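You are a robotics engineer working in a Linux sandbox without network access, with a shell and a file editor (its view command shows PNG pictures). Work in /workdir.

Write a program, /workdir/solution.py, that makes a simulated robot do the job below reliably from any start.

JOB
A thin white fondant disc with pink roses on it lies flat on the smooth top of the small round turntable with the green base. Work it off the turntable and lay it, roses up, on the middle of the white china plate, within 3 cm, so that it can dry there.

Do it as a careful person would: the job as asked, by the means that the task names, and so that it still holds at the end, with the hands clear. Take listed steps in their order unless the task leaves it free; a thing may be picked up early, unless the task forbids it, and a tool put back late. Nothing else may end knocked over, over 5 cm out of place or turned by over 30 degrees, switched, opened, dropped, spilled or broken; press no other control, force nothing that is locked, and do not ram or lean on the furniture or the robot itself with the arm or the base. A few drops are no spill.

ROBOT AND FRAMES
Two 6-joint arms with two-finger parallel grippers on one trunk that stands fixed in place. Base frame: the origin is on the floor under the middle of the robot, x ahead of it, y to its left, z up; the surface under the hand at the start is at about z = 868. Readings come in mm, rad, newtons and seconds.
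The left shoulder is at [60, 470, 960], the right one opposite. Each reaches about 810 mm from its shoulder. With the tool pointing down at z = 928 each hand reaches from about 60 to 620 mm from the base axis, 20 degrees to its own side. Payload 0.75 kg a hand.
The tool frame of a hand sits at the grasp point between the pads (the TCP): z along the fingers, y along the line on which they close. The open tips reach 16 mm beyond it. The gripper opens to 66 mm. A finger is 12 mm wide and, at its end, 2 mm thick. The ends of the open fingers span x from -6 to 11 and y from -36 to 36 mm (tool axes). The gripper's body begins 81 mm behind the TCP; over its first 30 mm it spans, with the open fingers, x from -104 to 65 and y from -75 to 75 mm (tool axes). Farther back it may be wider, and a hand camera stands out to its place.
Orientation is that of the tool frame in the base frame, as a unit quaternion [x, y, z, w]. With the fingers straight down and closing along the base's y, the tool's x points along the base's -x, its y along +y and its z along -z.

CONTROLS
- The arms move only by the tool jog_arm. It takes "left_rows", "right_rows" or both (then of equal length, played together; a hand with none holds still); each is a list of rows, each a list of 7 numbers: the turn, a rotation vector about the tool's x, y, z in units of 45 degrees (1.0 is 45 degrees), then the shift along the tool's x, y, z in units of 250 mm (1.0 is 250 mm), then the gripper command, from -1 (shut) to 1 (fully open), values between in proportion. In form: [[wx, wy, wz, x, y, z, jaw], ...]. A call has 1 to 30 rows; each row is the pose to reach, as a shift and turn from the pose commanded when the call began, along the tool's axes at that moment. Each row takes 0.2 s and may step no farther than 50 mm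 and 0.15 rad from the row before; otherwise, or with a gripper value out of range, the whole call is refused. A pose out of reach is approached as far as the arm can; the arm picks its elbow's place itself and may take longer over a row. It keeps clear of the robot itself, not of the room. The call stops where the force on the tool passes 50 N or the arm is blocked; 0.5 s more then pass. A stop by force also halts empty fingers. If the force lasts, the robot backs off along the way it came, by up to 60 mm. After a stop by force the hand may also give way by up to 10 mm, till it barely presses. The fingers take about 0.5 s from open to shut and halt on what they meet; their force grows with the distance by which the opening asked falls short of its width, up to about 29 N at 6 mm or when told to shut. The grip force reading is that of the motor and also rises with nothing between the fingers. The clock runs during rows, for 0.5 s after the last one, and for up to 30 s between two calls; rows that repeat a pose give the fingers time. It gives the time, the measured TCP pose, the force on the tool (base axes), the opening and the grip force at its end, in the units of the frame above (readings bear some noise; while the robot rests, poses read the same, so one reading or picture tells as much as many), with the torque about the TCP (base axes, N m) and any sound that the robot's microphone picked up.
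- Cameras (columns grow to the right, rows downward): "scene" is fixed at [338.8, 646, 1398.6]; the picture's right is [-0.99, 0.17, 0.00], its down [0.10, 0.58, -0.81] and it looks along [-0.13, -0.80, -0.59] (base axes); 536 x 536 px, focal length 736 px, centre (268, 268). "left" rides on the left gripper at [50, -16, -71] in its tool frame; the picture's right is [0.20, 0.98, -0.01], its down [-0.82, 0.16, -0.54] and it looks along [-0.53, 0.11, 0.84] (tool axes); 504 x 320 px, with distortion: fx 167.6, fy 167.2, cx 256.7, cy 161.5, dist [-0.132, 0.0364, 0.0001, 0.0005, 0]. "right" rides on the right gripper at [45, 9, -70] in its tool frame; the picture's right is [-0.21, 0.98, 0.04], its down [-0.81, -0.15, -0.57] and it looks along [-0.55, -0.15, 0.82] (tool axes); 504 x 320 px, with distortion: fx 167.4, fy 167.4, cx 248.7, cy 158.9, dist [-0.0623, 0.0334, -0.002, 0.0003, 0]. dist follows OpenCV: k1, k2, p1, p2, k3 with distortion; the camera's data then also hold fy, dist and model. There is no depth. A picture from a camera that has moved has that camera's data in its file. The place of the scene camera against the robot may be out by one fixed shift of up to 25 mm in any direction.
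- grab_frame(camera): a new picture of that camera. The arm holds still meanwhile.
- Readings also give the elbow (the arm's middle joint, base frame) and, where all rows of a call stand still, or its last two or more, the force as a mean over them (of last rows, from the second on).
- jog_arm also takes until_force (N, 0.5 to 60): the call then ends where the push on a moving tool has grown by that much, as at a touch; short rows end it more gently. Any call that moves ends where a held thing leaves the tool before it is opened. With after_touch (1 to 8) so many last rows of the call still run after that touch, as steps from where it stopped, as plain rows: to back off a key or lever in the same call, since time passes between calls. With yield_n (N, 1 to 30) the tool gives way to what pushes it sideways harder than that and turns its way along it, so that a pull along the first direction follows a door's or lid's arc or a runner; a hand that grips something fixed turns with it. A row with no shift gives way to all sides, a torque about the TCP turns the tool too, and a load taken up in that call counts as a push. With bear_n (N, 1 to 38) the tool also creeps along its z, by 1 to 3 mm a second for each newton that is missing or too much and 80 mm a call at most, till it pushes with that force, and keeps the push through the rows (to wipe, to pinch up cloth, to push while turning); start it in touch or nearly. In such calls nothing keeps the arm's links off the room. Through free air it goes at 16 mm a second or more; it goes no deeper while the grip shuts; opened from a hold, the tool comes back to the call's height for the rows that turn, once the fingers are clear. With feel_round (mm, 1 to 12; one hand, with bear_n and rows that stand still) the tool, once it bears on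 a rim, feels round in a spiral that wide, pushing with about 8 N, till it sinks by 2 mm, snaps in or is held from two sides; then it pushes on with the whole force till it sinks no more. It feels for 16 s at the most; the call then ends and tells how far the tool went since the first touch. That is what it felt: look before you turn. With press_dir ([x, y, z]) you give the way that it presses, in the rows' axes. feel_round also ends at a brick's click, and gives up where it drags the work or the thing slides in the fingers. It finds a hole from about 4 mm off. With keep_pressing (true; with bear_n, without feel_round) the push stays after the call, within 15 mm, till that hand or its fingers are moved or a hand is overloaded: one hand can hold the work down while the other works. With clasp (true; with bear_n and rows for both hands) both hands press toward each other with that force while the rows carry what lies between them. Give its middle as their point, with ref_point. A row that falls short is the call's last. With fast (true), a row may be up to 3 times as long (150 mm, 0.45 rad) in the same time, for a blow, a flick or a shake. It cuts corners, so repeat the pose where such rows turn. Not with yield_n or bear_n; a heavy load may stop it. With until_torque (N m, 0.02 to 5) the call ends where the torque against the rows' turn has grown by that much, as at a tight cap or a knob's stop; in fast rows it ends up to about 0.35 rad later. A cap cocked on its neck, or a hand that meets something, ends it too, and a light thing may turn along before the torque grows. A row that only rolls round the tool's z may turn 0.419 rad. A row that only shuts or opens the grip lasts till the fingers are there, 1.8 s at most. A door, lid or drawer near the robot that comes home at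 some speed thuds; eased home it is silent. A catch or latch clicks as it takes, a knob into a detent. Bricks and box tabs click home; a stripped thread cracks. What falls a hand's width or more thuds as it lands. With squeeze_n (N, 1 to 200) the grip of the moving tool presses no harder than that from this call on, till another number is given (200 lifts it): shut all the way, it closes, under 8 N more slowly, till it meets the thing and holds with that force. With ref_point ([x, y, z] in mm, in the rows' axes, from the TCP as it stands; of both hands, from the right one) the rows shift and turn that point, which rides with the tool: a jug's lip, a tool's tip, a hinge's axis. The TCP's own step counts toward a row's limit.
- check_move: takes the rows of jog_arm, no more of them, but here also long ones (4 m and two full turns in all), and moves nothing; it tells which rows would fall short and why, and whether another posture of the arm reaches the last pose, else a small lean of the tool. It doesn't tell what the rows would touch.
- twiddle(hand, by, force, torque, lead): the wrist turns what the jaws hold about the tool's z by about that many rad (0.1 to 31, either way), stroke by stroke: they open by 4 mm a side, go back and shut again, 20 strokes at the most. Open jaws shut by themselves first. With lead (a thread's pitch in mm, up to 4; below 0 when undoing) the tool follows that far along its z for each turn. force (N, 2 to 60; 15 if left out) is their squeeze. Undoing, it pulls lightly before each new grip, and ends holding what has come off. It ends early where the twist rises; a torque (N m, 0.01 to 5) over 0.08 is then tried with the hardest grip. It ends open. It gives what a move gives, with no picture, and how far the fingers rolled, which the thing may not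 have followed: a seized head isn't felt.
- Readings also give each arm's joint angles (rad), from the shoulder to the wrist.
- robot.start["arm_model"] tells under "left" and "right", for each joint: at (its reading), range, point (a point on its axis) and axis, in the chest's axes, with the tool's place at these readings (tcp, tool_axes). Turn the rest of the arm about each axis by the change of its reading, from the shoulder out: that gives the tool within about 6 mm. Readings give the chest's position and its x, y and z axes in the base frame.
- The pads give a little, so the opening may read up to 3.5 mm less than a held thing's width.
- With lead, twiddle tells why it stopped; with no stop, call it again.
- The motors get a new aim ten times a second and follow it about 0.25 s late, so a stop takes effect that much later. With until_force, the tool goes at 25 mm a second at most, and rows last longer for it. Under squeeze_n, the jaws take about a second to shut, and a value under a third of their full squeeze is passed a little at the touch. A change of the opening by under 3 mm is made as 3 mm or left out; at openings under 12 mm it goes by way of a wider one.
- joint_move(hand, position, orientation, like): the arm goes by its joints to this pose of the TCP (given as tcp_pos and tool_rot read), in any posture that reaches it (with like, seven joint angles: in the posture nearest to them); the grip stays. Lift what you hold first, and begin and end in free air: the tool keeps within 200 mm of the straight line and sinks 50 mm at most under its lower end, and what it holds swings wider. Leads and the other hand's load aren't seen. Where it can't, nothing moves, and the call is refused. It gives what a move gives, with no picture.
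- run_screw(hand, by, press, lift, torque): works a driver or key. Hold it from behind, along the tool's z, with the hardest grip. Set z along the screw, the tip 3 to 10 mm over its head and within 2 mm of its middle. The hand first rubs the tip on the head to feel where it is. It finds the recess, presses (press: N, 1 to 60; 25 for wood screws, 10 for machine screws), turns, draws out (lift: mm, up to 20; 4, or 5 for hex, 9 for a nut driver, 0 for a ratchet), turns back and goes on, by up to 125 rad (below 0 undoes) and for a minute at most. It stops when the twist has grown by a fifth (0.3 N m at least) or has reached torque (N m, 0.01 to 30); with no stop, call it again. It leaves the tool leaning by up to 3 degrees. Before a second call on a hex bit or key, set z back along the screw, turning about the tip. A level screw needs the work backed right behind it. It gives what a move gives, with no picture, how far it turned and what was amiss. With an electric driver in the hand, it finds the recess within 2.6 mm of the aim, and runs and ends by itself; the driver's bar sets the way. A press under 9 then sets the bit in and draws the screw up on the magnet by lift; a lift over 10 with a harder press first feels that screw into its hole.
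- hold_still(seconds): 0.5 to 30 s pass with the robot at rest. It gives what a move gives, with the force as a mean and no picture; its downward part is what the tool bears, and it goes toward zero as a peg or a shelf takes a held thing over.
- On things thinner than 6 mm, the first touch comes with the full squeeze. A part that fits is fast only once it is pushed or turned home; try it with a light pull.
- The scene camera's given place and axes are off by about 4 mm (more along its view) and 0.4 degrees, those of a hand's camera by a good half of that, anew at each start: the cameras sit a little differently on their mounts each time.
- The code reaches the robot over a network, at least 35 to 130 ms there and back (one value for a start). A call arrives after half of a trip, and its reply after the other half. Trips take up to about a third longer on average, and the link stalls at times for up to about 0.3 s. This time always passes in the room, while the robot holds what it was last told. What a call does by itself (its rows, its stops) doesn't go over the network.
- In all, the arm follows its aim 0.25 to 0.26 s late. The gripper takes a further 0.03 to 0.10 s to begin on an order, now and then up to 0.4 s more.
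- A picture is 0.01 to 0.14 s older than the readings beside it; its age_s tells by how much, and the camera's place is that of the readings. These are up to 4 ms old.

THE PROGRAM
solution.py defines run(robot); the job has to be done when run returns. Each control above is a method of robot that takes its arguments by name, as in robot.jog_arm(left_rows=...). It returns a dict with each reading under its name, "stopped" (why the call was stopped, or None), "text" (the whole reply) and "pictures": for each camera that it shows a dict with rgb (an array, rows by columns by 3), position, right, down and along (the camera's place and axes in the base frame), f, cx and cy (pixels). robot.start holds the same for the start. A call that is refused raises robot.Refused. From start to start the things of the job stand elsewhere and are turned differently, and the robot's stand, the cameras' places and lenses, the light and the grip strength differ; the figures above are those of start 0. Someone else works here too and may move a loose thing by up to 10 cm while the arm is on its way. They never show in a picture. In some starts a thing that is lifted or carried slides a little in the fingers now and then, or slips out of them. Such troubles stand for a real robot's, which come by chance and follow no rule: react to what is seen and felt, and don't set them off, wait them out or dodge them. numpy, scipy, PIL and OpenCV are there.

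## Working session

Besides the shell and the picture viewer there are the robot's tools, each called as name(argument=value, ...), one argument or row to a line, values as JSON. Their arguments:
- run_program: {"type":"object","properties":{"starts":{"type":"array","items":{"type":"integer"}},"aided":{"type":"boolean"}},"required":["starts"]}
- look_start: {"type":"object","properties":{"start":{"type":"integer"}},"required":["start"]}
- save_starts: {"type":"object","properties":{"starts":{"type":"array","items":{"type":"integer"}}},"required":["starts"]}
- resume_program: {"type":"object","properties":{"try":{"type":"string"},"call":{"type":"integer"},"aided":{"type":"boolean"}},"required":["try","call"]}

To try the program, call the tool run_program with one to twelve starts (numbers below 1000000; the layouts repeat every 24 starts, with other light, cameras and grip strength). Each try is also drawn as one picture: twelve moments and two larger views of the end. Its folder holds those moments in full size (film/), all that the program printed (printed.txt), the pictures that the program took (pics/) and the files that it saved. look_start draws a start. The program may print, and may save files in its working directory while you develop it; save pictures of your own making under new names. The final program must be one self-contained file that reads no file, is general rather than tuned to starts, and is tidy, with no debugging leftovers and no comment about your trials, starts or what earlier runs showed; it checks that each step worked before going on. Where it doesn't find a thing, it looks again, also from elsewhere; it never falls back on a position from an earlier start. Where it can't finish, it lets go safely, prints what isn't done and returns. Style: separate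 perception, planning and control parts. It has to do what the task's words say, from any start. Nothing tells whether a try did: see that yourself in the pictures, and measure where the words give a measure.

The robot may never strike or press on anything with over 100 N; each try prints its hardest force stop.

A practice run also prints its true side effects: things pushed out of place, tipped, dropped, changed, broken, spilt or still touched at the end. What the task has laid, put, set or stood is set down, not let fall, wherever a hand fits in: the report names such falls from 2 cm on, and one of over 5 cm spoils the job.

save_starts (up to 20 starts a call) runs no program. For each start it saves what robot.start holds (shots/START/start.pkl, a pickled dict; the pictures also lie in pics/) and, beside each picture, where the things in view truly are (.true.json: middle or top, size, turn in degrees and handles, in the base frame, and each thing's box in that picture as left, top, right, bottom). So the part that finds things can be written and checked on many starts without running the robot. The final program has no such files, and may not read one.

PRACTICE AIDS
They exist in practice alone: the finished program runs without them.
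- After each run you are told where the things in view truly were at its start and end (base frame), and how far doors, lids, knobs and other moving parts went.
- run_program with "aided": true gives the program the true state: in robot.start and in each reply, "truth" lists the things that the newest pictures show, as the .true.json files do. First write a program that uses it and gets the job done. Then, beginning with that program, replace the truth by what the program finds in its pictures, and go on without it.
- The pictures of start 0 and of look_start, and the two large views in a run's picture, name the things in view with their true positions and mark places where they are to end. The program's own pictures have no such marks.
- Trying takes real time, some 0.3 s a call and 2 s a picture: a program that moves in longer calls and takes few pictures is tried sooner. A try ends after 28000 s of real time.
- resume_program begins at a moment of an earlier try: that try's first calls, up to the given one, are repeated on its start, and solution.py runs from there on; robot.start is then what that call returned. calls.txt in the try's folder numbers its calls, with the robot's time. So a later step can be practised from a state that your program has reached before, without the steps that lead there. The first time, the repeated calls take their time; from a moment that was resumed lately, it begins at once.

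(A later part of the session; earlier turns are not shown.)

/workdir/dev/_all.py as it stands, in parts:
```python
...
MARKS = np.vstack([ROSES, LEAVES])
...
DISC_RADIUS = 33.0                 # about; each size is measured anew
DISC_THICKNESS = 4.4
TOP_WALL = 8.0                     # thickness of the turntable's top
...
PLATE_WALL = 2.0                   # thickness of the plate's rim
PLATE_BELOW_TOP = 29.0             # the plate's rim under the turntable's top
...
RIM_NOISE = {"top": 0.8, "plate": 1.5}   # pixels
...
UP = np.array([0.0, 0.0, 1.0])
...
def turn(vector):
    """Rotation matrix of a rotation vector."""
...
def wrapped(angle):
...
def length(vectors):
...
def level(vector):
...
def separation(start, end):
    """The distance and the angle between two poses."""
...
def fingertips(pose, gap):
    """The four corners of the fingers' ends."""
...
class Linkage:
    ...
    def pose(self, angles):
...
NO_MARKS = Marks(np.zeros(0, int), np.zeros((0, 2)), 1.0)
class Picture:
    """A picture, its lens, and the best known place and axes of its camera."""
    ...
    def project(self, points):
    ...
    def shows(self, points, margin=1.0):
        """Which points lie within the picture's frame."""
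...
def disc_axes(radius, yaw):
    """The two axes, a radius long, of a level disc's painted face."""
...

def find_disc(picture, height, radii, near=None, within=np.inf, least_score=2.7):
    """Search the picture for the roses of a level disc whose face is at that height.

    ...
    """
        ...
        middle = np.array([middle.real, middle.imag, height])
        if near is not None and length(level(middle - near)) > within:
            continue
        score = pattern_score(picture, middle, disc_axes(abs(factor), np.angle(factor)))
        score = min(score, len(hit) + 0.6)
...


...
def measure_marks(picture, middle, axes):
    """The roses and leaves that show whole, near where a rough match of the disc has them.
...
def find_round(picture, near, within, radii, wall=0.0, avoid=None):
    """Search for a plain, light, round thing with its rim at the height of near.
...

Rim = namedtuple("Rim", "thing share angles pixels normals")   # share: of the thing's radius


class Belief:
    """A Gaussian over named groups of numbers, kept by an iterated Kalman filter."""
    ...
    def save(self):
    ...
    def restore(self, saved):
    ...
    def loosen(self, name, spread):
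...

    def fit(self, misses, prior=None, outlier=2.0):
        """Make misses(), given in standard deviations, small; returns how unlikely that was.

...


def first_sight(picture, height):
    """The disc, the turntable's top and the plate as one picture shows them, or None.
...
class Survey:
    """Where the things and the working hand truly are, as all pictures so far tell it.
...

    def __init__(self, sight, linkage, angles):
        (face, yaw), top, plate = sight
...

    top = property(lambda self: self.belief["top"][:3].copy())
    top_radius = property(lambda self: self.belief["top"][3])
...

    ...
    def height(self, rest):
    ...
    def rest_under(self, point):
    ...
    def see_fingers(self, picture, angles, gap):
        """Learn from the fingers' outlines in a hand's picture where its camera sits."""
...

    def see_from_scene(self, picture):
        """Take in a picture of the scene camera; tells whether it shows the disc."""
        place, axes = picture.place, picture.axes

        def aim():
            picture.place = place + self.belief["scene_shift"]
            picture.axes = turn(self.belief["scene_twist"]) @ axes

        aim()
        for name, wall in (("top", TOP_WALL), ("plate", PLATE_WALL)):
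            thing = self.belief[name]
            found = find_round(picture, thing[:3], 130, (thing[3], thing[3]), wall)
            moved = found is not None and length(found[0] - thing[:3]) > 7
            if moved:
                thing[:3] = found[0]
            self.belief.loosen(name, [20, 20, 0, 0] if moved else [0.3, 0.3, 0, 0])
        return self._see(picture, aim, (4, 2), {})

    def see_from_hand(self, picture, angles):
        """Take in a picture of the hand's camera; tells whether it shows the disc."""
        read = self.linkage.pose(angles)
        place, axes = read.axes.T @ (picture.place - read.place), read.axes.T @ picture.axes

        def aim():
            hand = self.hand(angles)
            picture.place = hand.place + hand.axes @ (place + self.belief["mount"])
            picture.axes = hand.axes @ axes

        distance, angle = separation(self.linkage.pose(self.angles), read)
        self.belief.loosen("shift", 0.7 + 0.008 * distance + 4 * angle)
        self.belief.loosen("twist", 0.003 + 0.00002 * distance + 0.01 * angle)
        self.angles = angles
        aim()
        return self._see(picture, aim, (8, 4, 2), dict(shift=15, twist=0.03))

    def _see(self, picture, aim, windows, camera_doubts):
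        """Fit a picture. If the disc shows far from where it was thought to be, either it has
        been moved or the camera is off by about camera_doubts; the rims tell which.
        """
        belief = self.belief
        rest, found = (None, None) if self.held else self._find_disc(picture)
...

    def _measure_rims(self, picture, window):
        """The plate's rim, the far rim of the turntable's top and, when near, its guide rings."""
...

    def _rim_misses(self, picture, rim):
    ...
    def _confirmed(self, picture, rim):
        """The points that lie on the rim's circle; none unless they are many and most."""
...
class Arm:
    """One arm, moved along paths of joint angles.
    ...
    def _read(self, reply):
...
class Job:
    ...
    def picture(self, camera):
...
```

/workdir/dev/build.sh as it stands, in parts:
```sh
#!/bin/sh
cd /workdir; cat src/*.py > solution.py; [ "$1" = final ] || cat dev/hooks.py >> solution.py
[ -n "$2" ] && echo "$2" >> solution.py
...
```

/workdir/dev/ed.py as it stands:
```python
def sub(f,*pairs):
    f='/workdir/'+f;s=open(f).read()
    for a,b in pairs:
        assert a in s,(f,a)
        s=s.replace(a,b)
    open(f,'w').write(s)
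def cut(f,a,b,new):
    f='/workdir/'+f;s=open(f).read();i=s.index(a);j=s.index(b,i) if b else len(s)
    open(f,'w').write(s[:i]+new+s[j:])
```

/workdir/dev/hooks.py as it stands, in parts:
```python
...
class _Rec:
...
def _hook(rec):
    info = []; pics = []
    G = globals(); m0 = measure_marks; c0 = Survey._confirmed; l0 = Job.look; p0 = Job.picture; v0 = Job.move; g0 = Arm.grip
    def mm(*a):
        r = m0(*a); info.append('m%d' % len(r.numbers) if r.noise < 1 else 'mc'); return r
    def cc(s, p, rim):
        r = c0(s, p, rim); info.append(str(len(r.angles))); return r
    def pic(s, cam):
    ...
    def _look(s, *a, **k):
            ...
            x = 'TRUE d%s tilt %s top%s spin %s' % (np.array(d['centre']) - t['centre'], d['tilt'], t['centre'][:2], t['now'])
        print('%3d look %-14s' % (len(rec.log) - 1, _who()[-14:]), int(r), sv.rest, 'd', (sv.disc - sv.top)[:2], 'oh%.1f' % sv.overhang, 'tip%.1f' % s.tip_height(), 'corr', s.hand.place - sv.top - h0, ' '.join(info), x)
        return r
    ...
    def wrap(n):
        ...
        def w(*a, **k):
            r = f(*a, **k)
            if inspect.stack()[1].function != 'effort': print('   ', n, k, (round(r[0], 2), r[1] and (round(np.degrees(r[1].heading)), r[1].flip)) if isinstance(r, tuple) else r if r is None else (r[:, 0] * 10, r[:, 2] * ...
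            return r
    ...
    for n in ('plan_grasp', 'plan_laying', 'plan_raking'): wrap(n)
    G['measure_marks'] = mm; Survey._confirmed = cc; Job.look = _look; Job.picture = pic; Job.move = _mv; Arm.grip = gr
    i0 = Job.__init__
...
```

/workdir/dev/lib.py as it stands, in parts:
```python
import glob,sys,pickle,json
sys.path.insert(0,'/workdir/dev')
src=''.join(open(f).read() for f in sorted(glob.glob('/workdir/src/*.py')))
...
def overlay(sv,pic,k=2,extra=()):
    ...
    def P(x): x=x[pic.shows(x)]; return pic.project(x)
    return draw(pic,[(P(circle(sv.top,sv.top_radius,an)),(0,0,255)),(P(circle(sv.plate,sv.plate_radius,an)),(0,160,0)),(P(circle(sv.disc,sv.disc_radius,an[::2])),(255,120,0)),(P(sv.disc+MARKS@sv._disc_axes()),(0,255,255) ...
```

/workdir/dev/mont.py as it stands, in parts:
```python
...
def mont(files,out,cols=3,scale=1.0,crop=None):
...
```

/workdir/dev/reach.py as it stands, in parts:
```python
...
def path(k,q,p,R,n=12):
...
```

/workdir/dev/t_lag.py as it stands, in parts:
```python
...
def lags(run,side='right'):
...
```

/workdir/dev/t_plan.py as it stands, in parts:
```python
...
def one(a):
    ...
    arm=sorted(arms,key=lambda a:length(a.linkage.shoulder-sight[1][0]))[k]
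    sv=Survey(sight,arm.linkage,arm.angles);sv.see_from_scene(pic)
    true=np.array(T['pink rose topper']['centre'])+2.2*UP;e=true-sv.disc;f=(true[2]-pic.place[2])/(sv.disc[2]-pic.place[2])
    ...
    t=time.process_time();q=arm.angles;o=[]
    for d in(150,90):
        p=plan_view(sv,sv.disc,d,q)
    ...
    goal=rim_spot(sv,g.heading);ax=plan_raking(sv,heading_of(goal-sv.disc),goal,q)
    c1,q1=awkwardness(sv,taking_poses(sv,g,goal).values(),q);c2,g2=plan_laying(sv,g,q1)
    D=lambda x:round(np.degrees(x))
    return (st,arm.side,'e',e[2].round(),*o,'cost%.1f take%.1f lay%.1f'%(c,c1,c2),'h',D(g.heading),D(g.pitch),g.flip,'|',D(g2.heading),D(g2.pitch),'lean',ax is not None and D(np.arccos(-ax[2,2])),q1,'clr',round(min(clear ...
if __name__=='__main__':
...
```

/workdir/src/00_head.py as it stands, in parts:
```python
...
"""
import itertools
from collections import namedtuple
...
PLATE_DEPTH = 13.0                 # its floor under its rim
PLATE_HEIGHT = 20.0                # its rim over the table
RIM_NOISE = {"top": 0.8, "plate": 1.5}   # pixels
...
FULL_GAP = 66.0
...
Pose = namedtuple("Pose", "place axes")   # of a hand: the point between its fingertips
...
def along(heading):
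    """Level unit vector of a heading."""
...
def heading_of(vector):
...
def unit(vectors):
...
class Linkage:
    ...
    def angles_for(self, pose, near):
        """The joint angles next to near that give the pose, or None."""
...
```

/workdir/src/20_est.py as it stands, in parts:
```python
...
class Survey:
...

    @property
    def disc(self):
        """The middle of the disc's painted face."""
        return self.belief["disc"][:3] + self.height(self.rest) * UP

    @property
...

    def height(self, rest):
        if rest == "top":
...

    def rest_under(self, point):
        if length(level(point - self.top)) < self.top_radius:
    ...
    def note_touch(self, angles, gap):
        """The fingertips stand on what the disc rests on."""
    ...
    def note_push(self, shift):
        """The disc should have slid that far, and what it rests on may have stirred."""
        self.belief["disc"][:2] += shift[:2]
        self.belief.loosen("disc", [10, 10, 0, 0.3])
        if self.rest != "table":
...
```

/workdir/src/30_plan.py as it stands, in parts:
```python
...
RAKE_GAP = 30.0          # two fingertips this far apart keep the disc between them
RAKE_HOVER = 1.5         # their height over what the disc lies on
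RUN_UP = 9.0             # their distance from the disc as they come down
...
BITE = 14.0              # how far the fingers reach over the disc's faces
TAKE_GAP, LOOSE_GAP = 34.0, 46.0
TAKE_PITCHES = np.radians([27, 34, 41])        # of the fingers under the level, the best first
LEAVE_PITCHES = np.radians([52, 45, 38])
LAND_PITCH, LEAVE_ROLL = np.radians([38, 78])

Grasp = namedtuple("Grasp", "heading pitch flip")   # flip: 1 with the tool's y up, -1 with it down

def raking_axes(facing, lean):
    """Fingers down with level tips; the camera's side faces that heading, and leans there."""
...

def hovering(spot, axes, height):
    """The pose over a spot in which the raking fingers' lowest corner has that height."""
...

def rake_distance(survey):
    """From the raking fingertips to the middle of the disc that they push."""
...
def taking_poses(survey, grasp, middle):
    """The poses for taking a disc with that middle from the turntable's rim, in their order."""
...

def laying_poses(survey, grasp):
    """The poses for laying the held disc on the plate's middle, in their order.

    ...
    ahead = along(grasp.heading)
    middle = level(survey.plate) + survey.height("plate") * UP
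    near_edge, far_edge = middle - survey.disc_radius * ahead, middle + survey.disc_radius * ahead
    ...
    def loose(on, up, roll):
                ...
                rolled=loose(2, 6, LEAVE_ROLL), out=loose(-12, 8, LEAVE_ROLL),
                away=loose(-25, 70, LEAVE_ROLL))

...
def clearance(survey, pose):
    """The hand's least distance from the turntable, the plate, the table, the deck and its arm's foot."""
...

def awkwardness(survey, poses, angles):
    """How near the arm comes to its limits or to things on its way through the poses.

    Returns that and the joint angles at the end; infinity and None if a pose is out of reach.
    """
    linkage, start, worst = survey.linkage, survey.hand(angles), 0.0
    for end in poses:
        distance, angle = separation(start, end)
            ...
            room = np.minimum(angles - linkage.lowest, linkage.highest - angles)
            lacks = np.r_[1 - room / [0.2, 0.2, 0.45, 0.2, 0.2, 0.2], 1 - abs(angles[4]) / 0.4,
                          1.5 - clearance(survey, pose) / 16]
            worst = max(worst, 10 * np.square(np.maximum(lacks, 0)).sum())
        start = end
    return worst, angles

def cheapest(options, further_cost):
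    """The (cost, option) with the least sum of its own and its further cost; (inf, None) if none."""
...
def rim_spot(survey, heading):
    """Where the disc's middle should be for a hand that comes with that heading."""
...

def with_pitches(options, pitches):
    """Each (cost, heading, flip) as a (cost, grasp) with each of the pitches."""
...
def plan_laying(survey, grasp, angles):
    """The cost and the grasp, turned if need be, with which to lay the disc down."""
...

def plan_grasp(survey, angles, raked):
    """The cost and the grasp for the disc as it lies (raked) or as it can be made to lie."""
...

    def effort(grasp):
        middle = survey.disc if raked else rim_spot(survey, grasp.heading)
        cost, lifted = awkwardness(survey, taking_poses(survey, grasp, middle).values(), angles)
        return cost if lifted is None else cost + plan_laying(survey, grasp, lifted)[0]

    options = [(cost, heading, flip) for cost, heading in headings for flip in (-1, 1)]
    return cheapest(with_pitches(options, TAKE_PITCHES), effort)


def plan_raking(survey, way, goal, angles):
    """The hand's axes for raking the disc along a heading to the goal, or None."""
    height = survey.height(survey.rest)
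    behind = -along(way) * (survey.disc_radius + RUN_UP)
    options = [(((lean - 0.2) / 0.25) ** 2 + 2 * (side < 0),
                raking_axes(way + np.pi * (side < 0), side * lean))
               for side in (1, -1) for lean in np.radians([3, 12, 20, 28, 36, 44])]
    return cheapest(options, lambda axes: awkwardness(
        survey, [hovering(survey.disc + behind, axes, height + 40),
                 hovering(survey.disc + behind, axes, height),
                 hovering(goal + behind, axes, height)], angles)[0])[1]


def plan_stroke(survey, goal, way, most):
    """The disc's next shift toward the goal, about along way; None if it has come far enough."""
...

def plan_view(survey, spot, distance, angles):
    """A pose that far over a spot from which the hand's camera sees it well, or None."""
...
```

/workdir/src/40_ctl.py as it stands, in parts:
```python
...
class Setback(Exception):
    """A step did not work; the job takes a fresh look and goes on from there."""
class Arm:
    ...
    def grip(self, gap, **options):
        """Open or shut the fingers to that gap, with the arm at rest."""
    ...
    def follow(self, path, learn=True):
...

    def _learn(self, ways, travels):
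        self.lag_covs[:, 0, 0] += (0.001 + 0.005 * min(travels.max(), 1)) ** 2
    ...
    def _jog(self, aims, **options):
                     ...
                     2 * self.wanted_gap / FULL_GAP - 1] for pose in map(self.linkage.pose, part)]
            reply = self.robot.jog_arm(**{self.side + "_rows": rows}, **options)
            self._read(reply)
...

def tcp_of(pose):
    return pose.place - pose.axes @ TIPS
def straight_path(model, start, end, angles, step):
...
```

```bash
cd /workdir && cat > /tmp/e4.py <<'EOF'
import sys; sys.path.insert(0,'/workdir/dev')
from ed import *
# ---------------- estimation
sub('src/20_est.py',
('''    def fit(self, misses''','''    def forget(self, name, spread):
        part = self.slices[name]
        self.mean[part], self.cov[part], self.cov[:, part] = 0, 0, 0
        self.loosen(name, spread)

    def supposing(self, **changes):
        """As save(), with each named group shifted and loosened by its (shift, spread)."""
        present = self.save()
        for name, (shift, spread) in changes.items():
            self[name][:] += shift
            self.loosen(name, spread)
        supposed = self.save()
        self.restore(present)
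        return supposed

    def fit(self, misses'''))
cut('src/20_est.py','    def __init__(self, sight','    top = property','''    ARM_ERRORS = dict(joints=[0.02] * 3 + [0.035] * 3, shift=[30] * 3, twist=[0.015] * 3,
                      mount=[2.4] * 3)

    def __init__(self, sight):
        (face, yaw), top, plate = sight
        self.rest, self.held = "top", False
        self.linkage = self.angles = None
        self.hand_placed = False
        self.belief = Belief(
            top=([*top[0], top[1]], [80, 80, 80, 10]),
            plate=([*plate[0], plate[1]], [80, 80, 80, 10]),
            disc=([face[0], face[1], DISC_THICKNESS, yaw], [80, 80, 0.3, 0.2]),
            disc_radius=(DISC_RADIUS, [2.5]),
            scene_shift=(0, [12, 12, 12]), scene_twist=(0, [0.005] * 3),
            **{name: (0, spread) for name, spread in self.ARM_ERRORS.items()})
        self.belief.fit(lambda: np.array([(self.top[2] - self.plate[2] - PLATE_BELOW_TOP) / 5]))

    def use_arm(self, linkage, angles):
        """Make that arm's hand, of whose errors nothing is known yet, the working hand."""
        self.linkage, self.angles, self.hand_placed = linkage, angles, False
        for name, spread in self.ARM_ERRORS.items():
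            self.belief.forget(name, spread)
        read = linkage.pose(angles).place
        self.belief.fit(lambda: (self.hand(angles).place - read) / 6)

''')
cut('src/20_est.py','    def see_from_scene','    def _measure_rims','''    def see_from_scene(self, picture):
        """Take in a picture of the scene camera; returns the names of the things that it shows."""
        place, axes = picture.place, picture.axes

        def aimed():
            picture.place = place + self.belief["scene_shift"]
            picture.axes = turn(self.belief["scene_twist"]) @ axes
            return picture

        view = View(aimed, (4, 2))
        for name, wall in (("top", TOP_WALL), ("plate", PLATE_WALL)):
            self.belief.loosen(name, [0.3, 0.3, 0, 0])
            thing = self.belief[name]
            found = find_round(aimed(), thing[:3], 130, (thing[3], thing[3]), wall)
            if found is not None and length(found[0] - thing[:3]) > 5:
                moved = {name: ([*(found[0] - thing[:3]), 0], [20, 20, 0, 0])}
                self._choose(view, NO_MARKS, self.belief.save(), self.belief.supposing(**moved))
        return self._see(view, *self._find_disc(aimed()), {})

    def see_from_hand(self, picture, angles):
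        """Take in a picture of the hand's camera; returns the names of the things that it shows."""
        read = self.linkage.pose(angles)
        place, axes = read.axes.T @ (picture.place - read.place), read.axes.T @ picture.axes

        def aimed():
            hand = self.hand(angles)
            picture.place = hand.place + hand.axes @ (place + self.belief["mount"])
            picture.axes = hand.axes @ axes
            return picture

        distance, angle = separation(self.linkage.pose(self.angles), read)
        self.belief.loosen("shift", 0.7 + 0.008 * distance + 4 * angle)
        self.belief.loosen("twist", 0.003 + 0.00002 * distance + 0.01 * angle)
        self.angles = angles
        if self.hand_placed:
            rest, match = self._find_disc(aimed())
        else:
            rest, match = self.rest, find_disc(aimed(), self.disc[2],
                                               self.disc_radius * np.array([0.6, 1.7]))
            self.hand_placed = match is not None
        return self._see(View(aimed, (8, 4, 2)), rest, match, dict(shift=(0, 15), twist=(0, 0.03)))

    def _find_disc(self, picture):
        """What the disc rests on and its match in the picture, or twice None."""
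        rests = sorted(("top", "plate", "table"), key=lambda name: name != self.rest)
        for rest in [] if self.held else rests:
            match = find_disc(picture, self.height(rest) + DISC_THICKNESS,
                              self.disc_radius * np.array([0.82, 1.2]),
                              least_score=2.7 if rest == self.rest else 3.8)
            if match and self.rest_under(match[0]) == rest:
                return rest, match
        return None, None

    def _see(self, view, rest, match, camera_off):
        """Fit a picture; returns the names of the things that it shows.

        A disc far from its expected place has been moved, unless the rims tell that the camera is off.
        """
        marks = NO_MARKS
        if match:
            middle, radius, yaw = match
            marks = measure_marks(view.aimed(), middle, disc_axes(radius, yaw))
            change = [*level(middle - self.disc), wrapped(yaw - self.belief["disc"][3])]
            moved = self.belief.supposing(disc=(change, [30, 30, 0, 0.5]))
            if rest != self.rest or abs(change[3]) > 0.5:
                self.rest = rest
                self.belief.restore(moved)
            elif self._surprise(view, marks) > 25:
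                self._choose(view, marks, moved, self.belief.supposing(**camera_off))
        seen = {rim.thing for rim in self._fit(view, marks) if len(rim.angles)}
        return seen | {"disc"} if match else seen

    def _surprise(self, view, marks):
        before = self.belief.save()
        surprise = self.belief.fit(lambda: self._misses(view.aimed(), marks, []), outlier=np.inf)
        self.belief.restore(before)
        return surprise

    def _choose(self, view, marks, usual, unusual):
        """Adopt the usual belief, unless clearly more points of the rims bear out the other."""
        supports = []
        for supposed in (usual, unusual):
            self.belief.restore(supposed)
            supports.append(sum(len(rim.angles) for rim in self._fit(view, marks)))
        self.belief.restore(unusual if supports[1] > supports[0] + 10 else usual)

    def _fit(self, view, marks):
        """Fit the disc's marks first, then the rims too, sought within ever narrower windows."""
        prior, rims = self.belief.save(), []

        def misses():
            return self._misses(view.aimed(), marks, rims)

        self.belief.fit(misses, prior, outlier=np.inf)
        for window in view.windows:
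            rims = self._measure_rims(view.aimed(), window)
            self.belief.fit(misses, prior, outlier=1.0)
        rims = [self._confirmed(view.aimed(), rim) for rim in self._measure_rims(view.aimed(), 4)]
        self.belief.fit(misses, prior)
        return rims

    def _misses(self, picture, marks, rims):
        axes = disc_axes(self.disc_radius, self.belief["disc"][3])
        expected = picture.project(self.disc + MARKS[marks.numbers] @ axes)
        return np.concatenate([(expected - marks.pixels).ravel() / marks.noise]
                              + [self._rim_misses(picture, rim) / RIM_NOISE[rim.thing] for rim in rims])

''')
sub('src/20_est.py',
("return self._see(view, *self._find_disc(aimed()), {})","return self._see(view, *self._find_disc(aimed()), dict(scene_shift=(0, 5)))"),
("of the thing's radius\n","of the thing's radius\nView = namedtuple(\"View\", \"aimed windows\")   # aimed() gives the picture as the belief places it\n"))
sub('src/10_perc.py',
("def find_disc(picture, height, radii, near=None, within=np.inf, least_score=2.7):","def find_disc(picture, height, radii, least_score=2.7):"),
('''        if near is not None and length(level(middle - near)) > within:
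            continue
''',''))
EOF
python3 /tmp/e4.py
cat > dev/replay.py <<'EOF'
# replay the survey over a logged run: replay.py run [first last]
from lib import *
import _all
INFO=[]
_m=_all.measure_marks
def mm(*a):
    r=_m(*a);INFO.append('m%d'%len(r.numbers) if r.noise<1 else 'mc');return r
_all.measure_marks=mm
_f=Survey._fit
def ff(s,*a):
    r=_f(s,*a);INFO.append('('+' '.join(str(len(x.angles)) for x in r)+')');return r
Survey._fit=ff
L=pickle.load(open(f'/workdir/runs/{sys.argv[1]}/log.pkl','rb'));a,b=(map(int,sys.argv[2:4]) if len(sys.argv)>2 else (0,999))
class R: pass
r=R();r.start=L[0][2];side=[k['camera'] for n,k,_ in L if n=='grab_frame' and k['camera']!='scene'][0]
arm=Arm(r,side);pic=Picture(r.start['pictures']['scene']);sv=Survey(first_sight(pic,arm.linkage.hand.place[2]-130));sv.use_arm(arm.linkage,arm.angles);sv.see_from_scene(pic)
print(sv.see_from_hand(Picture(r.start['pictures'][side]),arm.angles),*INFO)
T={};ims=[];nf=0
for i,(n,k,x) in enumerate(L[:b+1]):
    for t in x.get('truth') or []: T[t['name']]=t
    INFO.clear()
    if n!='grab_frame':
        arm._read(x);sv.held=arm.gap<10;continue
    p=Picture(x['pictures'][k['camera']])
    if k['camera']=='scene': ok=sv.see_from_scene(p)
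    else:
        if nf<4: sv.see_fingers(p,arm.angles,arm.gap);nf+=1
        ok=sv.see_from_hand(p,arm.angles)
    if i>=a:
        d=T.get('pink rose topper');t=T.get('turntable plate')
        print(i,k['camera'][0],''.join(sorted(s[0] for s in ok)),sv.rest,'d',(sv.disc-sv.top)[:2],d and t and np.array(d['centre'][:2])-t['centre'][:2],'e',d and sv.disc-d['centre']-2.2*UP,'tip%.1f'%(fingertips(sv.hand(arm.angles),arm.gap)[:,2].min()-sv.top[2]),*INFO)
        ims.append(overlay(sv,p,1))
if len(ims)<=12: mont(ims,'/workdir/dev/v.png',3)
EOF
sed -i 's/sv._disc_axes()/disc_axes(sv.disc_radius,sv.belief["disc"][3])/' dev/lib.py
python3 dev/replay.py 010_start12 0 9; python3 dev/replay.py 010_start3 30 46;  python3 dev/replay.py 009_start0 11 26
```

```text
{'plate', 'disc', 'top'} m5 (33 40) m5 (49 45)
3 s dpt top d [29.2 11.7] [29. 12.] e [ 1.4  4.1 -3.9] tip67.1 m5 (29 32)
4 r dpt top d [29.1 12. ] [29. 12.] e [ 1.2  3.4 -4.4] tip67.2 m5 (14 67 10 23 35)
6 s dpt top d [ -8.9 -13.9] [ -9. -14.] e [ 1.2  3.7 -4.5] tip10.7 (32 21) (32 21) m4 (32 21) (0 0) (32 21)
7 r dpt top d [ -8.8 -13.5] [ -9. -14.] e [ 1.6  3.9 -4.1] tip10.4 m8 (10 38 0 19 43)
8 s dpt top d [ -8.8 -13.7] [ -9. -14.] e [ 1.6  3.7 -4.2] tip10.4 m4 (32 21)
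9 r dpt top d [ -8.8 -13.5] [ -9. -14.] e [ 1.7  3.8 -4.2] tip10.4 m8 (10 38 0 19 43)
{'plate', 'top', 'disc'} m10 (28 33) m5 (40 54 0 16 28)
30 r dpt top d [8.  1.6] [9. 2.] e [-1.4  2.9 -3. ] tip1.0 m10 (28 29 0 7 23)
33 s dpt top d [7.8 1.4] [9. 2.] e [-1.4  3.1 -3.2] tip11.0 m10 (16 20)
34 r dpt top d [7.9 1.5] [9. 2.] e [-1.4  3.  -3.2] tip11.0 m10 (28 34 0 8 26)
36 s dpt top d [7.8 1.3] [9. 2.] e [-1.3  3.1 -3.3] tip1.9 (18 17) (18 0) m10 (18 17)
37 r dpt top d [7.9 1.5] [9. 2.] e [-1.3  3.1 -3.2] tip1.8 m10 (25 30 0 8 24)
39 s dpt top d [ 6.2 -0.7] [ 7. -1.] e [-0.9  4.  -3.3] tip1.7 m8 (20 16) (18 16) (20 16)
40 r dpt top d [ 6.3 -0.6] [ 7. -1.] e [-0.8  4.  -3.4] tip1.4 m10 (23 31 0 10 21)
42 s dpt top d [ -2.2 -11.7] [ -1. -12.] e [-1.3  4.  -3.4] tip2.9 m8 (28 15) (0 0) (28 15)
43 r dpt top d [ -2.1 -11.6] [ -1. -12.] e [-1.3  3.8 -3. ] tip2.7 m10 (20 33 0 11 30)
45 s dpt top d [-10.2 -21.8] [ -9. -22.] e [-1.3  3.7 -3. ] tip3.1 m8 (31 18) (0 0) (31 18)
46 r dpt top d [-10.1 -21.7] [ -9. -22.] e [-1.3  3.6 -2.8] tip3.1 m10 (20 41 0 13 30)
{'top', 'disc'} m5 (70 37) m10 (0 57 10 21 37)
11 s dpt top d [-37.4   6.5] [-38.   7.] e [-1.6  7.6  3.2] tip54.8 m5 (70 33)
12 r dpt top d [-37.6   6.7] [-38.   7.] e [-1.4  7.   2.3] tip56.2 m10 (7 55 9 20 34)
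15 s dpt top d [-10.4  -5.5] [-10.  -6.] e [-2.3  8.   2.3] tip25.0 m4 (70 32) (0 0) (70 32)
16 r dt top d [-10.7  -5. ] [-10.  -6.] e [-2.2  7.6  1.3] tip26.3 m10 (0 33 0 13 28)
18 r dt top d [-11.   -4.9] [-10.  -6.] e [-2.1  7.2  0.7] tip13.3 m5 (0 25 0 17 25)
20 r dt top d [-11.1  -4.9] [-10.  -6.] e [-2.2  7.2  0.6] tip9.0 m5 (0 24 0 15 24)
22 r dt top d [-11.2  -4.8] [-10.  -6.] e [-2.2  7.2  0.6] tip7.4 m5 (0 24 0 15 22)
24 r dt top d [-11.2  -4.8] [-10.  -6.] e [-2.2  7.2  0.6] tip5.4 m5 (0 24 0 13 24)
26 r dt top d [-11.3  -4.8] [-10.  -6.] e [-2.2  7.2  0.6] tip1.2 m5 (0 22 0 10 22)
```

```bash
cd /workdir && cat > /tmp/e5.py <<'EOF'
import sys; sys.path.insert(0,'/workdir/dev')
from ed import *
sub('src/00_head.py',("PLATE_HEIGHT = 20.0 ","PLATE_FLOOR = 0.6                  # the level part of it, in its radii\nPLATE_HEIGHT = 20.0 "))
sub('src/20_est.py',
('''    def rest_under(self''','''    def hover(self, points):
        """The least height of the points over what the disc rests on."""
        ground = self.height(self.rest)
        if self.rest == "plate":
            outward = length((points - self.plate)[:, :2]) / self.plate_radius
            ground += np.interp(outward, [PLATE_FLOOR, 1], [0, PLATE_DEPTH])
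        return (points[:, 2] - ground).min()

    def rest_under(self'''),
('''        self.belief.fit(lambda: np.array(
            [(fingertips(self.hand(angles), gap)[:, 2].min() - self.height(self.rest)) / 0.2]),
            outlier=np.inf)''','''        self.belief.fit(lambda: np.array([self.hover(fingertips(self.hand(angles), gap)) / 0.2]),
                        outlier=np.inf)'''),
('self.belief.loosen("disc", [10, 10, 0, 0.3])','self.belief.loosen("disc", [10, 10, self.rest == "plate", 0.3])'),
("[30, 30, 0, 0.5]",'[30, 30, 3 * (rest != "top"), 0.5]'),
('''    def height(self, rest):''','''    @property
    def off_centre(self):
        return length(level(self.disc - self.plate))

    def height(self, rest):'''))
sub('src/30_plan.py',
('''Grasp = namedtuple("Grasp", "heading pitch flip")   # flip: 1 with the tool's y up, -1 with it down''',
'''# flip: 1 with the tool's y up, -1 with it down; bend: the side to which the wrist is bent
Grasp = namedtuple("Grasp", "heading pitch flip bend")'''))
cut('src/30_plan.py','def hovering','def rake_distance','''def hovering(survey, spot, axes, height):
    """The pose over a spot with the raking fingertips that high over what the disc rests on."""
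    lack = height - survey.hover(fingertips(Pose(spot, axes), RAKE_GAP))
    return Pose(spot + lack * UP, axes)


''')
cut('src/30_plan.py','def awkwardness','    for end in poses','''def plan_swing(survey, pose, angles):
    """The joint angles for a pose with the wrist bent over to its other side.

    None unless the arm has room to go there by its joints.
    """
    for roll, twist in itertools.product((0, -1.6, 1.6), (0, -2, 2)):
        end = survey.angles_for(pose, np.r_[angles[:3], roll, -0.8 * np.sign(angles[4]), twist])
        if end is not None and end[4] * angles[4] < 0:
            room = min(min(clearance(survey, passed), survey.hover(fingertips(passed, FULL_GAP)))
                       for passed in map(survey.hand, np.linspace(angles, end, 10)[1:]))
            return end if room > 25 else None
    return None


def awkwardness(survey, poses, angles, bend=1):
    """How near the arm comes to its limits or to things on its way through the poses.

    Returns that and the joint angles at the end; infinity and None if a pose is out of reach.
    """
    poses, worst = list(poses), 0.0
    if bend * angles[4] < 0:
        angles, worst = plan_swing(survey, poses[0], angles), 1.5
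        if angles is None:
            return np.inf, None
    linkage, start = survey.linkage, survey.hand(angles)
''')
sub('src/30_plan.py',("1 - abs(angles[4]) / 0.4","1 - bend * angles[4] / 0.4"))
cut('src/30_plan.py','def with_pitches','def plan_grasp','''def plan_laying(survey, grasp, rest, angles):
    """The cost and the grasp, turned if need be, with which to lay the disc on that rest."""
    options = [((change / 1.5) ** 2 + ((grasp.heading + change) / 1.2) ** 2 + cost,
                grasp._replace(heading=grasp.heading + change, pitch=np.radians(pitch)))
               for change in np.radians(np.arange(-75, 76, 15)) for pitch, cost in LEAVE_PITCHES]
    return cheapest(options, lambda option: awkwardness(
        survey, laying_poses(survey, option, rest).values(), angles, grasp.bend)[0])


''')
cut('src/30_plan.py','    def effort(grasp)','def plan_stroke','''    def effort(grasp):
        poses = taking_poses(survey, grasp, survey.disc if raked else rim_spot(survey, grasp.heading))
        cost, lifted = awkwardness(survey, poses.values(), angles, grasp.bend)
        return cost + plan_laying(survey, grasp, "plate", lifted)[0] if cost < TOO_AWKWARD else np.inf

    return cheapest([(cost + pitch_cost, Grasp(heading, np.radians(pitch), flip, bend))
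                     for cost, heading in headings for pitch, pitch_cost in TAKE_PITCHES
                     for bend in (1, -1) for flip in (-1, 1)], effort)


def plan_raking(survey, way, goal, angles):
    """The hand's axes for raking the disc along a heading to the goal, or None."""
    behind = -along(way) * (survey.disc_radius + RUN_UP)
    options = [(((lean - 0.2) / 0.25) ** 2 + 2 * (side < 0),
                raking_axes(way + np.pi * (side < 0), side * lean))
               for side in (1, -1) for lean in np.radians([3, 12, 20, 28, 36, 44])]
    return cheapest(options, lambda axes: awkwardness(
        survey, [hovering(survey, spot + behind, axes, height)
                 for spot, height in ((survey.disc, 40), (survey.disc, 0), (goal, 0))], angles)[0])[1]


''')
cut('src/30_plan.py','def plan_view','','''def plan_view(survey, spot, distance, angles, facing=np.pi):
    """A pose that far over a spot from which the hand's camera sees it well, or None."""
    options = []
    for swing, lean in itertools.product(np.radians([0, -30, 30]), np.radians([12, 24, 36, 48])):
        axes = raking_axes(facing + swing, lean)
        options.append((swing ** 2 + 3 * lean ** 2, Pose(spot - axes @ [20, 0, distance], axes)))
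    return cheapest(options, lambda pose: awkwardness(survey, [pose], angles)[0])[1]


def free_spot(survey, axes, near):
    """The spot next to near where the raking fingertips would stand on the level beside the disc."""
    middle, radius = survey.top, survey.top_radius
    if survey.rest == "plate":
        middle, radius = survey.plate, PLATE_FLOOR * survey.plate_radius
    steps = np.arange(-radius, radius, 2.0)
    spots = middle + np.array(list(itertools.product(steps, steps, [0])))
    corners = (spots[:, None] + fingertips(Pose(np.zeros(3), axes), RAKE_GAP))[..., :2]
    margin = np.minimum(radius - 4 - length(corners - middle[:2]),
                        length(corners - survey.disc[:2]) - survey.disc_radius).min(1)
    return spots[np.argmax(30 * np.minimum(margin, 7) - length((spots - near)[:, :2]))]


''')
sub('src/30_plan.py',
('''TAKE_PITCHES = np.radians([27, 34, 41])        # of the fingers under the level, the best first
LEAVE_PITCHES = np.radians([52, 45, 38])
''','''TAKE_PITCHES = (27, 0), (34, 0.7), (41, 2.6)    # degrees under the level, and the cost of each
LEAVE_PITCHES = (52, 0), (45, 0.7), (38, 2.6)
'''),
("np.radians([38, 78])\n","np.radians([38, 78])\nTOO_AWKWARD = 16.0       # a way with this cost is not taken\n"),
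("def laying_poses(survey, grasp):","def laying_poses(survey, grasp, rest):"),
("held disc on the plate's middle, in their order","held disc on the middle of that rest, in their order"),
('''    middle = level(survey.plate) + survey.height("plate") * UP''','''    middle = level(survey.plate if rest == "plate" else survey.top) + survey.height(rest) * UP'''),
('''        start = end
    return worst, angles''','''            if worst > TOO_AWKWARD:
                return np.inf, None
        start = end
    return worst, angles'''),
("infinity and None if a pose is out of reach.","infinity and None if there is no such way."),
('''        return cost + plan_laying(survey, grasp, "plate", lifted)[0] if cost < TOO_AWKWARD else np.inf''',
'''        return cost if lifted is None else cost + plan_laying(survey, grasp, "plate", lifted)[0]'''),
("away=loose(-25, 70, LEAVE_ROLL)","away=loose(-25, 75, LEAVE_ROLL)"))

sub('src/40_ctl.py',
('''    def _learn(self''','''    def swing(self, angles):
        """Go by the joints to these angles, into another posture."""
        pose, like = self.linkage.pose(angles), np.zeros(7)
        like[self.linkage.joints] = angles
        self._call(self.robot.joint_move, angles, hand=self.side, position=tcp_of(pose).tolist(),
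                   orientation=Rotation.from_matrix(pose.axes).as_quat().tolist(), like=like.tolist())

    def _learn(self'''))
cut('src/40_ctl.py','            reply = self.robot.jog_arm','def tcp_of','''            self._call(self.robot.jog_arm, part[-1], **{self.side + "_rows": rows}, **options)

    def _call(self, control, aim, **arguments):
        try:
            reply = control(**arguments)
        except self.robot.Refused as refusal:
            raise Setback(f"a move of the {self.side} arm was refused: {refusal}") from refusal
        self._read(reply)
        self.aim = aim
        strayed = separation(self.linkage.pose(aim), self.linkage.pose(self.angles))[0] > 45
        if reply["stopped"] or strayed or "out of reach" in reply["text"]:
            self.aim = self.angles - self.lags[:, 0]
            self.lag_covs[:, 0, 0] += self.SLACK ** 2
            raise Setback(f"the {self.side} arm stopped: {reply['stopped'] or 'short of its aim'}")


''')
EOF
python3 /tmp/e5.py
cat > src/50_job.py <<'EOF'
# ---------------------------------------------------------------------------
# The job
# ---------------------------------------------------------------------------

STEPS = 20
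SQUEEZE = 6.0            # N
CENTRED = 24.0           # the disc is left where it lies if it is this near the plate's middle

Sighting = namedtuple("Sighting", "by_hand by_either")   # the names of the things seen


class Job:
    def __init__(self, robot):
        self.robot = robot
        self.arms = [Arm(robot, side) for side in ("left", "right")]
        self.arm = self.survey = self.grasp = None
        self.felt, self.hover = None, RAKE_HOVER

    def do(self):
        """Work till the disc lies on the plate's middle; raises Setback if that fails."""
        self.find_things()
        trouble = "the disc is not on the middle of the plate"
        for _ in range(STEPS):
            try:
                if self.next_step():
                    return
            except Setback as setback:
                trouble = str(setback)
                print("Setback:", trouble)
                self.back_off()
        if self.holds():
            self.lay("top")
        raise Setback(trouble)

    def next_step(self):
        """Do what the disc's place calls for; tells whether it lies where it should."""
        survey = self.survey
        if self.holds():
            self.lay("plate")
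            return False
        self.find_disc()
        if survey.rest == "plate" and survey.off_centre < CENTRED:
            return True
        if survey.rest == "table":
            raise Setback("the disc lies on the table")
        self.use_arm_nearest(survey.top if survey.rest == "top" else survey.plate)
        self.come_near()
        if survey.rest == "plate":
            self.rake(lambda: survey.plate)
        else:
            self.bring_to_rim()
            self.take()
        return False

    # Looking and moving

    def picture(self, camera):
        return Picture(self.robot.grab_frame(camera=camera)["pictures"][camera])

    def look(self, scene=True, fingers=False):
        """Bring the survey up to date; tells what was seen."""
        by_scene = self.survey.see_from_scene(self.picture("scene")) if scene else set()
        picture = self.picture(self.arm.side)
        if fingers:
            self.survey.see_fingers(picture, self.arm.angles, self.arm.gap)
        by_hand = self.survey.see_from_hand(picture, self.arm.angles)
        return Sighting(by_hand, by_hand | by_scene)

    def watch(self, place, within=6, scene=True):
        """Look, and make sure that the hand's camera has the disc at about that place."""
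        if "disc" not in self.look(scene).by_hand:
            raise Setback("the hand's camera has lost sight of the disc")
        if length(level(self.survey.disc - place)) > within:
            raise Setback("the disc is not where it was expected")

    @property
    def hand(self):
        return self.survey.hand(self.arm.angles)

    def tip_height(self):
        return self.survey.hover(fingertips(self.hand, RAKE_GAP))

    def move(self, pose, step=28):
        """Go straight to a true pose, by at most step mm in a row."""
        self.arm.follow(straight_path(self.survey, self.hand, pose, self.arm.angles, step))

    def shift(self, vector, step=28):
        self.move(self.hand._replace(place=self.hand.place + vector), step)

    def reach(self, pose, bend=1):
        """Go to a true pose in free air, with the wrist bent to that side."""
        if bend * self.arm.angles[4] < 0:
            angles = plan_swing(self.survey, pose, self.arm.angles)
            if angles is None:
                raise Setback("the wrist has no room to bend over")
            self.arm.swing(angles)
        self.move(pose)

    def back_off(self):
        """Draw the fingers out along their length and raise them, as far as the arm can."""
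        clear = self.survey.height("top") + 65
        with contextlib.suppress(Setback):
            if self.hand.place[2] < clear - 25:
                self.shift(-30 * self.hand.axes[:, 2], 10)
        with contextlib.suppress(Setback):
            if self.hand.place[2] < clear - 5:
                self.shift((clear - self.hand.place[2]) * UP, 15)

    # Finding

    def find_things(self):
        """Find the turntable, the disc and the plate."""
        height = min(arm.linkage.hand.place[2] for arm in self.arms) - 130
        for arm, picture in self.overviews():
            sight = first_sight(picture, height)
            if sight:
                break
        else:
            raise Setback("the disc, the turntable and the plate were not all found")
        self.survey = Survey(sight)
        if arm:
            self.use_arm_nearest(arm.linkage.shoulder)
            self.survey.see_from_hand(picture, arm.angles)
        else:
            self.survey.see_from_scene(picture)
            self.use_arm_nearest(self.survey.top)

    def overviews(self):
        """Pictures of the workplace from one place after another, each with the arm that took it."""
        yield None, Picture(self.robot.start["pictures"]["scene"])
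        for arm in self.arms:
            yield arm, Picture(self.robot.start["pictures"][arm.side])
        for arm in self.arms:
            draw_back(arm)
        for _ in range(2):
            yield None, self.picture("scene")
            for arm in self.arms:
                yield arm, self.picture(arm.side)

    def use_arm_nearest(self, point):
        arm, idle = sorted(self.arms, key=lambda arm: length(arm.linkage.shoulder - point))
        if arm is not self.arm:
            self.arm, self.felt = arm, None
            self.survey.use_arm(arm.linkage, arm.angles)
            draw_back(idle)

    def look_around(self, spot, distance):
        """Look at a spot from one side after another; yields what is seen from each."""
        for facing in np.radians([180, 135, 225]):
            pose = plan_view(self.survey, spot, distance, self.arm.angles, facing)
            if pose is not None:
                self.reach(pose)
                yield self.look(fingers=True)

    def find_disc(self):
        """Look for the disc from where the hand is, then from over the turntable and the plate."""
        survey = self.survey
        spots = survey.disc, (survey.top + survey.plate) / 2, survey.plate
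        sightings = itertools.chain([self.look()], *(self.look_around(spot, 160) for spot in spots))
        if not any("disc" in sighting.by_either for sighting in sightings):
            raise Setback("the disc is not to be seen")

    def come_near(self):
        """Bring the hand down over the disc, no farther at a time than its camera bears out."""
        if self.arm.gap < RAKE_GAP - 5:
            self.arm.grip(FULL_GAP)
        for distance in (100, 50) if self.survey.hand_placed else (160, 100, 50):
            sightings = self.look_around(self.survey.disc, distance)
            if not any("disc" in sighting.by_hand for sighting in sightings):
                raise Setback("the hand's camera does not show the disc")

    # Raking

    def bring_to_rim(self):
        survey = self.survey
        if (survey.overhang > BITE + 3
                and plan_grasp(survey, self.arm.angles, raked=True)[0] < 8):
            return
        grasp = plan_grasp(survey, self.arm.angles, raked=False)[1]
        if grasp is None:
            raise Setback("the turntable's rim and the plate are not both in reach")
        self.rake(lambda: rim_spot(survey, grasp.heading))

    def rake(self, goal):
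        """Slide the disc by its edge to goal(), with two fingertips that clear what it lies on."""
        survey = self.survey
        start, way, distance = survey.disc, unit(level(goal() - survey.disc)), rake_distance(survey)
        axes = plan_raking(survey, heading_of(way), goal(), self.arm.angles)
        if axes is None:
            raise Setback("the disc's far side is out of reach")

        def behind(height):
            return hovering(survey, survey.disc - (distance + RUN_UP) * way, axes, height)

        self.arm.grip(RAKE_GAP)
        self.move(behind(25))
        self.watch(start)
        if self.felt != survey.rest:
            self.feel_ground(free_spot(survey, axes, behind(0).place), axes)
        for height, step in ((10, 12), (self.hover, 4)):
            self.move(behind(height), step)
            self.watch(start)
        for stroke in [2] + [13] * 14:
            push = plan_stroke(survey, goal(), way, stroke)
            if push is None:
                break
            self.move(hovering(survey, survey.disc + push - distance * way, axes, self.hover), 5)
            survey.note_push(push)
            self.watch(survey.disc, 20)
            if length(level(survey.disc - distance * way - self.hand.place)) > 6:
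                self.hover = max(self.hover - 0.7, 0)
                raise Setback("the disc did not stay between the fingertips")
        self.shift(-6 * way + 4 * UP, 5)
        self.shift(55 * UP)

    def feel_ground(self, spot, axes):
        """Lower the fingertips beside the disc till they stand, to learn their true height."""
        survey = self.survey
        for height in (14, 7):
            self.move(hovering(survey, spot, axes, height), height)
            self.watch(survey.disc, scene=False)
        start, first_height = self.hand, self.tip_height()
        depths = np.arange(2.0, 16.0, 1.6)
        stations = [survey.angles_for(start._replace(place=start.place - depth * UP), self.arm.angles)
                    for depth in depths]
        for depth, angles in zip(depths, stations):
            if angles is None:
                break
            self.arm.follow([angles], learn=False)
            self.watch(survey.disc, scene=False)
            if self.tip_height() - (first_height - depth) > 2.2:
                survey.note_touch(self.arm.angles, RAKE_GAP)
                self.felt = survey.rest
                self.shift(13 * UP, 8)
                return
        raise Setback("the fingertips did not come to stand beside the disc")

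    # Taking and laying

    def take(self):
        """Take the overhanging disc by its faces and lift it."""
        survey = self.survey
        self.watch(survey.disc)
        grasp = plan_grasp(survey, self.arm.angles, raked=True)[1]
        if grasp is None or survey.overhang < BITE:
            raise Setback("the disc does not overhang where the hand can take it")
        start = survey.disc
        self.reach(taking_poses(survey, grasp, start)["high"], grasp.bend)
        self.arm.grip(TAKE_GAP)
        for name, step in (("above", 20), ("before", 12), ("under", 6), ("tilted", 5)):
            if "disc" not in self.look().by_either or length(survey.disc - start) > 8:
                raise Setback("the disc is not where it was expected")
            poses = taking_poses(survey, grasp, survey.disc)
            self.move(poses[name], step)
        survey.held, self.grasp = True, grasp
        self.arm.grip(0, squeeze_n=SQUEEZE)
        self.check_hold()
        self.move(poses["lifted"], 8)

    def holds(self):
        self.survey.held = self.survey.held and 0.5 < self.arm.gap < 2 * DISC_THICKNESS
        return self.survey.held

    def check_hold(self):
        if not self.holds():
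            raise Setback("the disc is not between the fingers")

    def lay(self, rest):
        """Carry the disc to that rest, land its far edge there and let the near edge down."""
        survey = self.survey
        self.look()
        grasp = plan_laying(survey, self.grasp, rest, self.arm.angles)[1]
        if grasp is None:
            raise Setback(f"the {rest} is out of reach")
        self.grasp, poses = grasp, laying_poses(survey, grasp, rest)
        for name, step in (("high", 24), ("above", 12), ("landed", 5)):
            self.move(poses[name], step)
            self.check_hold()
            seen, planned = self.look().by_either, poses[name]
            poses = laying_poses(survey, grasp, rest)
            if rest not in seen or separation(planned, poses[name])[0] > 8:
                raise Setback(f"the {rest} is not where it was expected")
        self.arm.grip(LOOSE_GAP)
        for name, step in (("steep", 12), ("rolling", 18), ("rolled", 18), ("out", 5), ("away", 15)):
            self.move(poses[name], step)


def run(robot):
    try:
        Job(robot).do()
        print("The disc lies on the middle of the plate.")
    except Setback as setback:
        print("Not done:", setback)
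EOF
python3 - <<'EOF'
import sys; sys.path.insert(0,'/workdir/dev')
from ed import *
sub('src/00_head.py',("import itertools","import contextlib\nimport itertools"))
sub('dev/hooks.py',("int(r), sv.rest","''.join(sorted(x[0] for x in r.by_hand)).ljust(3), sv.rest"),
("c0 = Survey._confirmed","c0 = Survey._fit"),
('''    def cc(s, p, rim):
        r = c0(s, p, rim); info.append(str(len(r.angles))); return r''','''    def cc(s, *a):
        r = c0(s, *a); n = [len(x.angles) for x in r]; info.append('(%d %d %d)' % (n[0], n[1], sum(n[2:]))); return r'''),
("Survey._confirmed = cc","Survey._fit = cc"),
("r[1].flip))","round(np.degrees(r[1].pitch)), r[1].flip, r[1].bend))"),
("round(r[0], 2)","round(float(r[0]), 2)"))
sub('dev/t_plan.py',("sv=Survey(sight,arm.linkage,arm.angles);sv.see_from_scene(pic)","sv=Survey(sight);sv.see_from_scene(pic);sv.use_arm(arm.linkage,arm.angles)"),
(".values(),q);c2,g2=plan_laying(sv,g,q1)",".values(),q,g.bend);c2,g2=plan_laying(sv,g,'plate',q1)"),("laying_poses(sv,g2)","laying_poses(sv,g2,'plate')"),("g.flip,","g.flip,g.bend,"),("(150,90)","(100,50)"))
EOF
export OMP_NUM_THREADS=1; python3 dev/t_plan.py 3:0 12:0 5:0 15:0 20:0 0:0; dev/build.sh dev
```

```text
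3 right e 27.0 0.0/11 0.0/11 cost5.0 take1.5 lay1.3 h 49 27 1 -1 | 49 52 lean 12 [ 0.9  0.3  2.5  0.1 -0.7  1.5] clr 26 23 12.1s
12 right e 53.0 0.0/11 0.0/11 cost2.8 take0.0 lay0.6 h -42 27 -1 1 | 18 52 lean 12 [ 1.3  0.9  1.1 -0.9  1.7  0.6] clr 24 23 4.0s
5 right e -25.0 0.0/36 0.0/24 cost2.0 take0.0 lay1.3 h 14 27 -1 1 | 44 45 lean 36 [ 1.1  0.1  1.9 -1.4  0.7  0.2] clr 29 25 7.0s
15 right e 12.0 0.0/11 0.0/11 cost1.4 take0.0 lay0.3 h 35 27 -1 1 | 35 52 lean 12 [ 1.   0.2  2.5 -2.7  0.7  1.4] clr 26 24 6.2s
20 right e 32.0 0.0/11 0.0/11 cost1.3 take0.1 lay0.5 h -21 27 -1 1 | 24 52 lean 12 [ 1.3  0.7  1.6 -1.2  1.3  0.7] clr 22 22 5.0s
0 right e -28.0 0.0/11 0.0/11 cost0.3 take0.0 lay0.2 h -7 27 -1 1 | 23 52 lean 12 [ 1.4  0.4  1.7 -1.2  1.3  0.5] clr 30 26 1.3s
```

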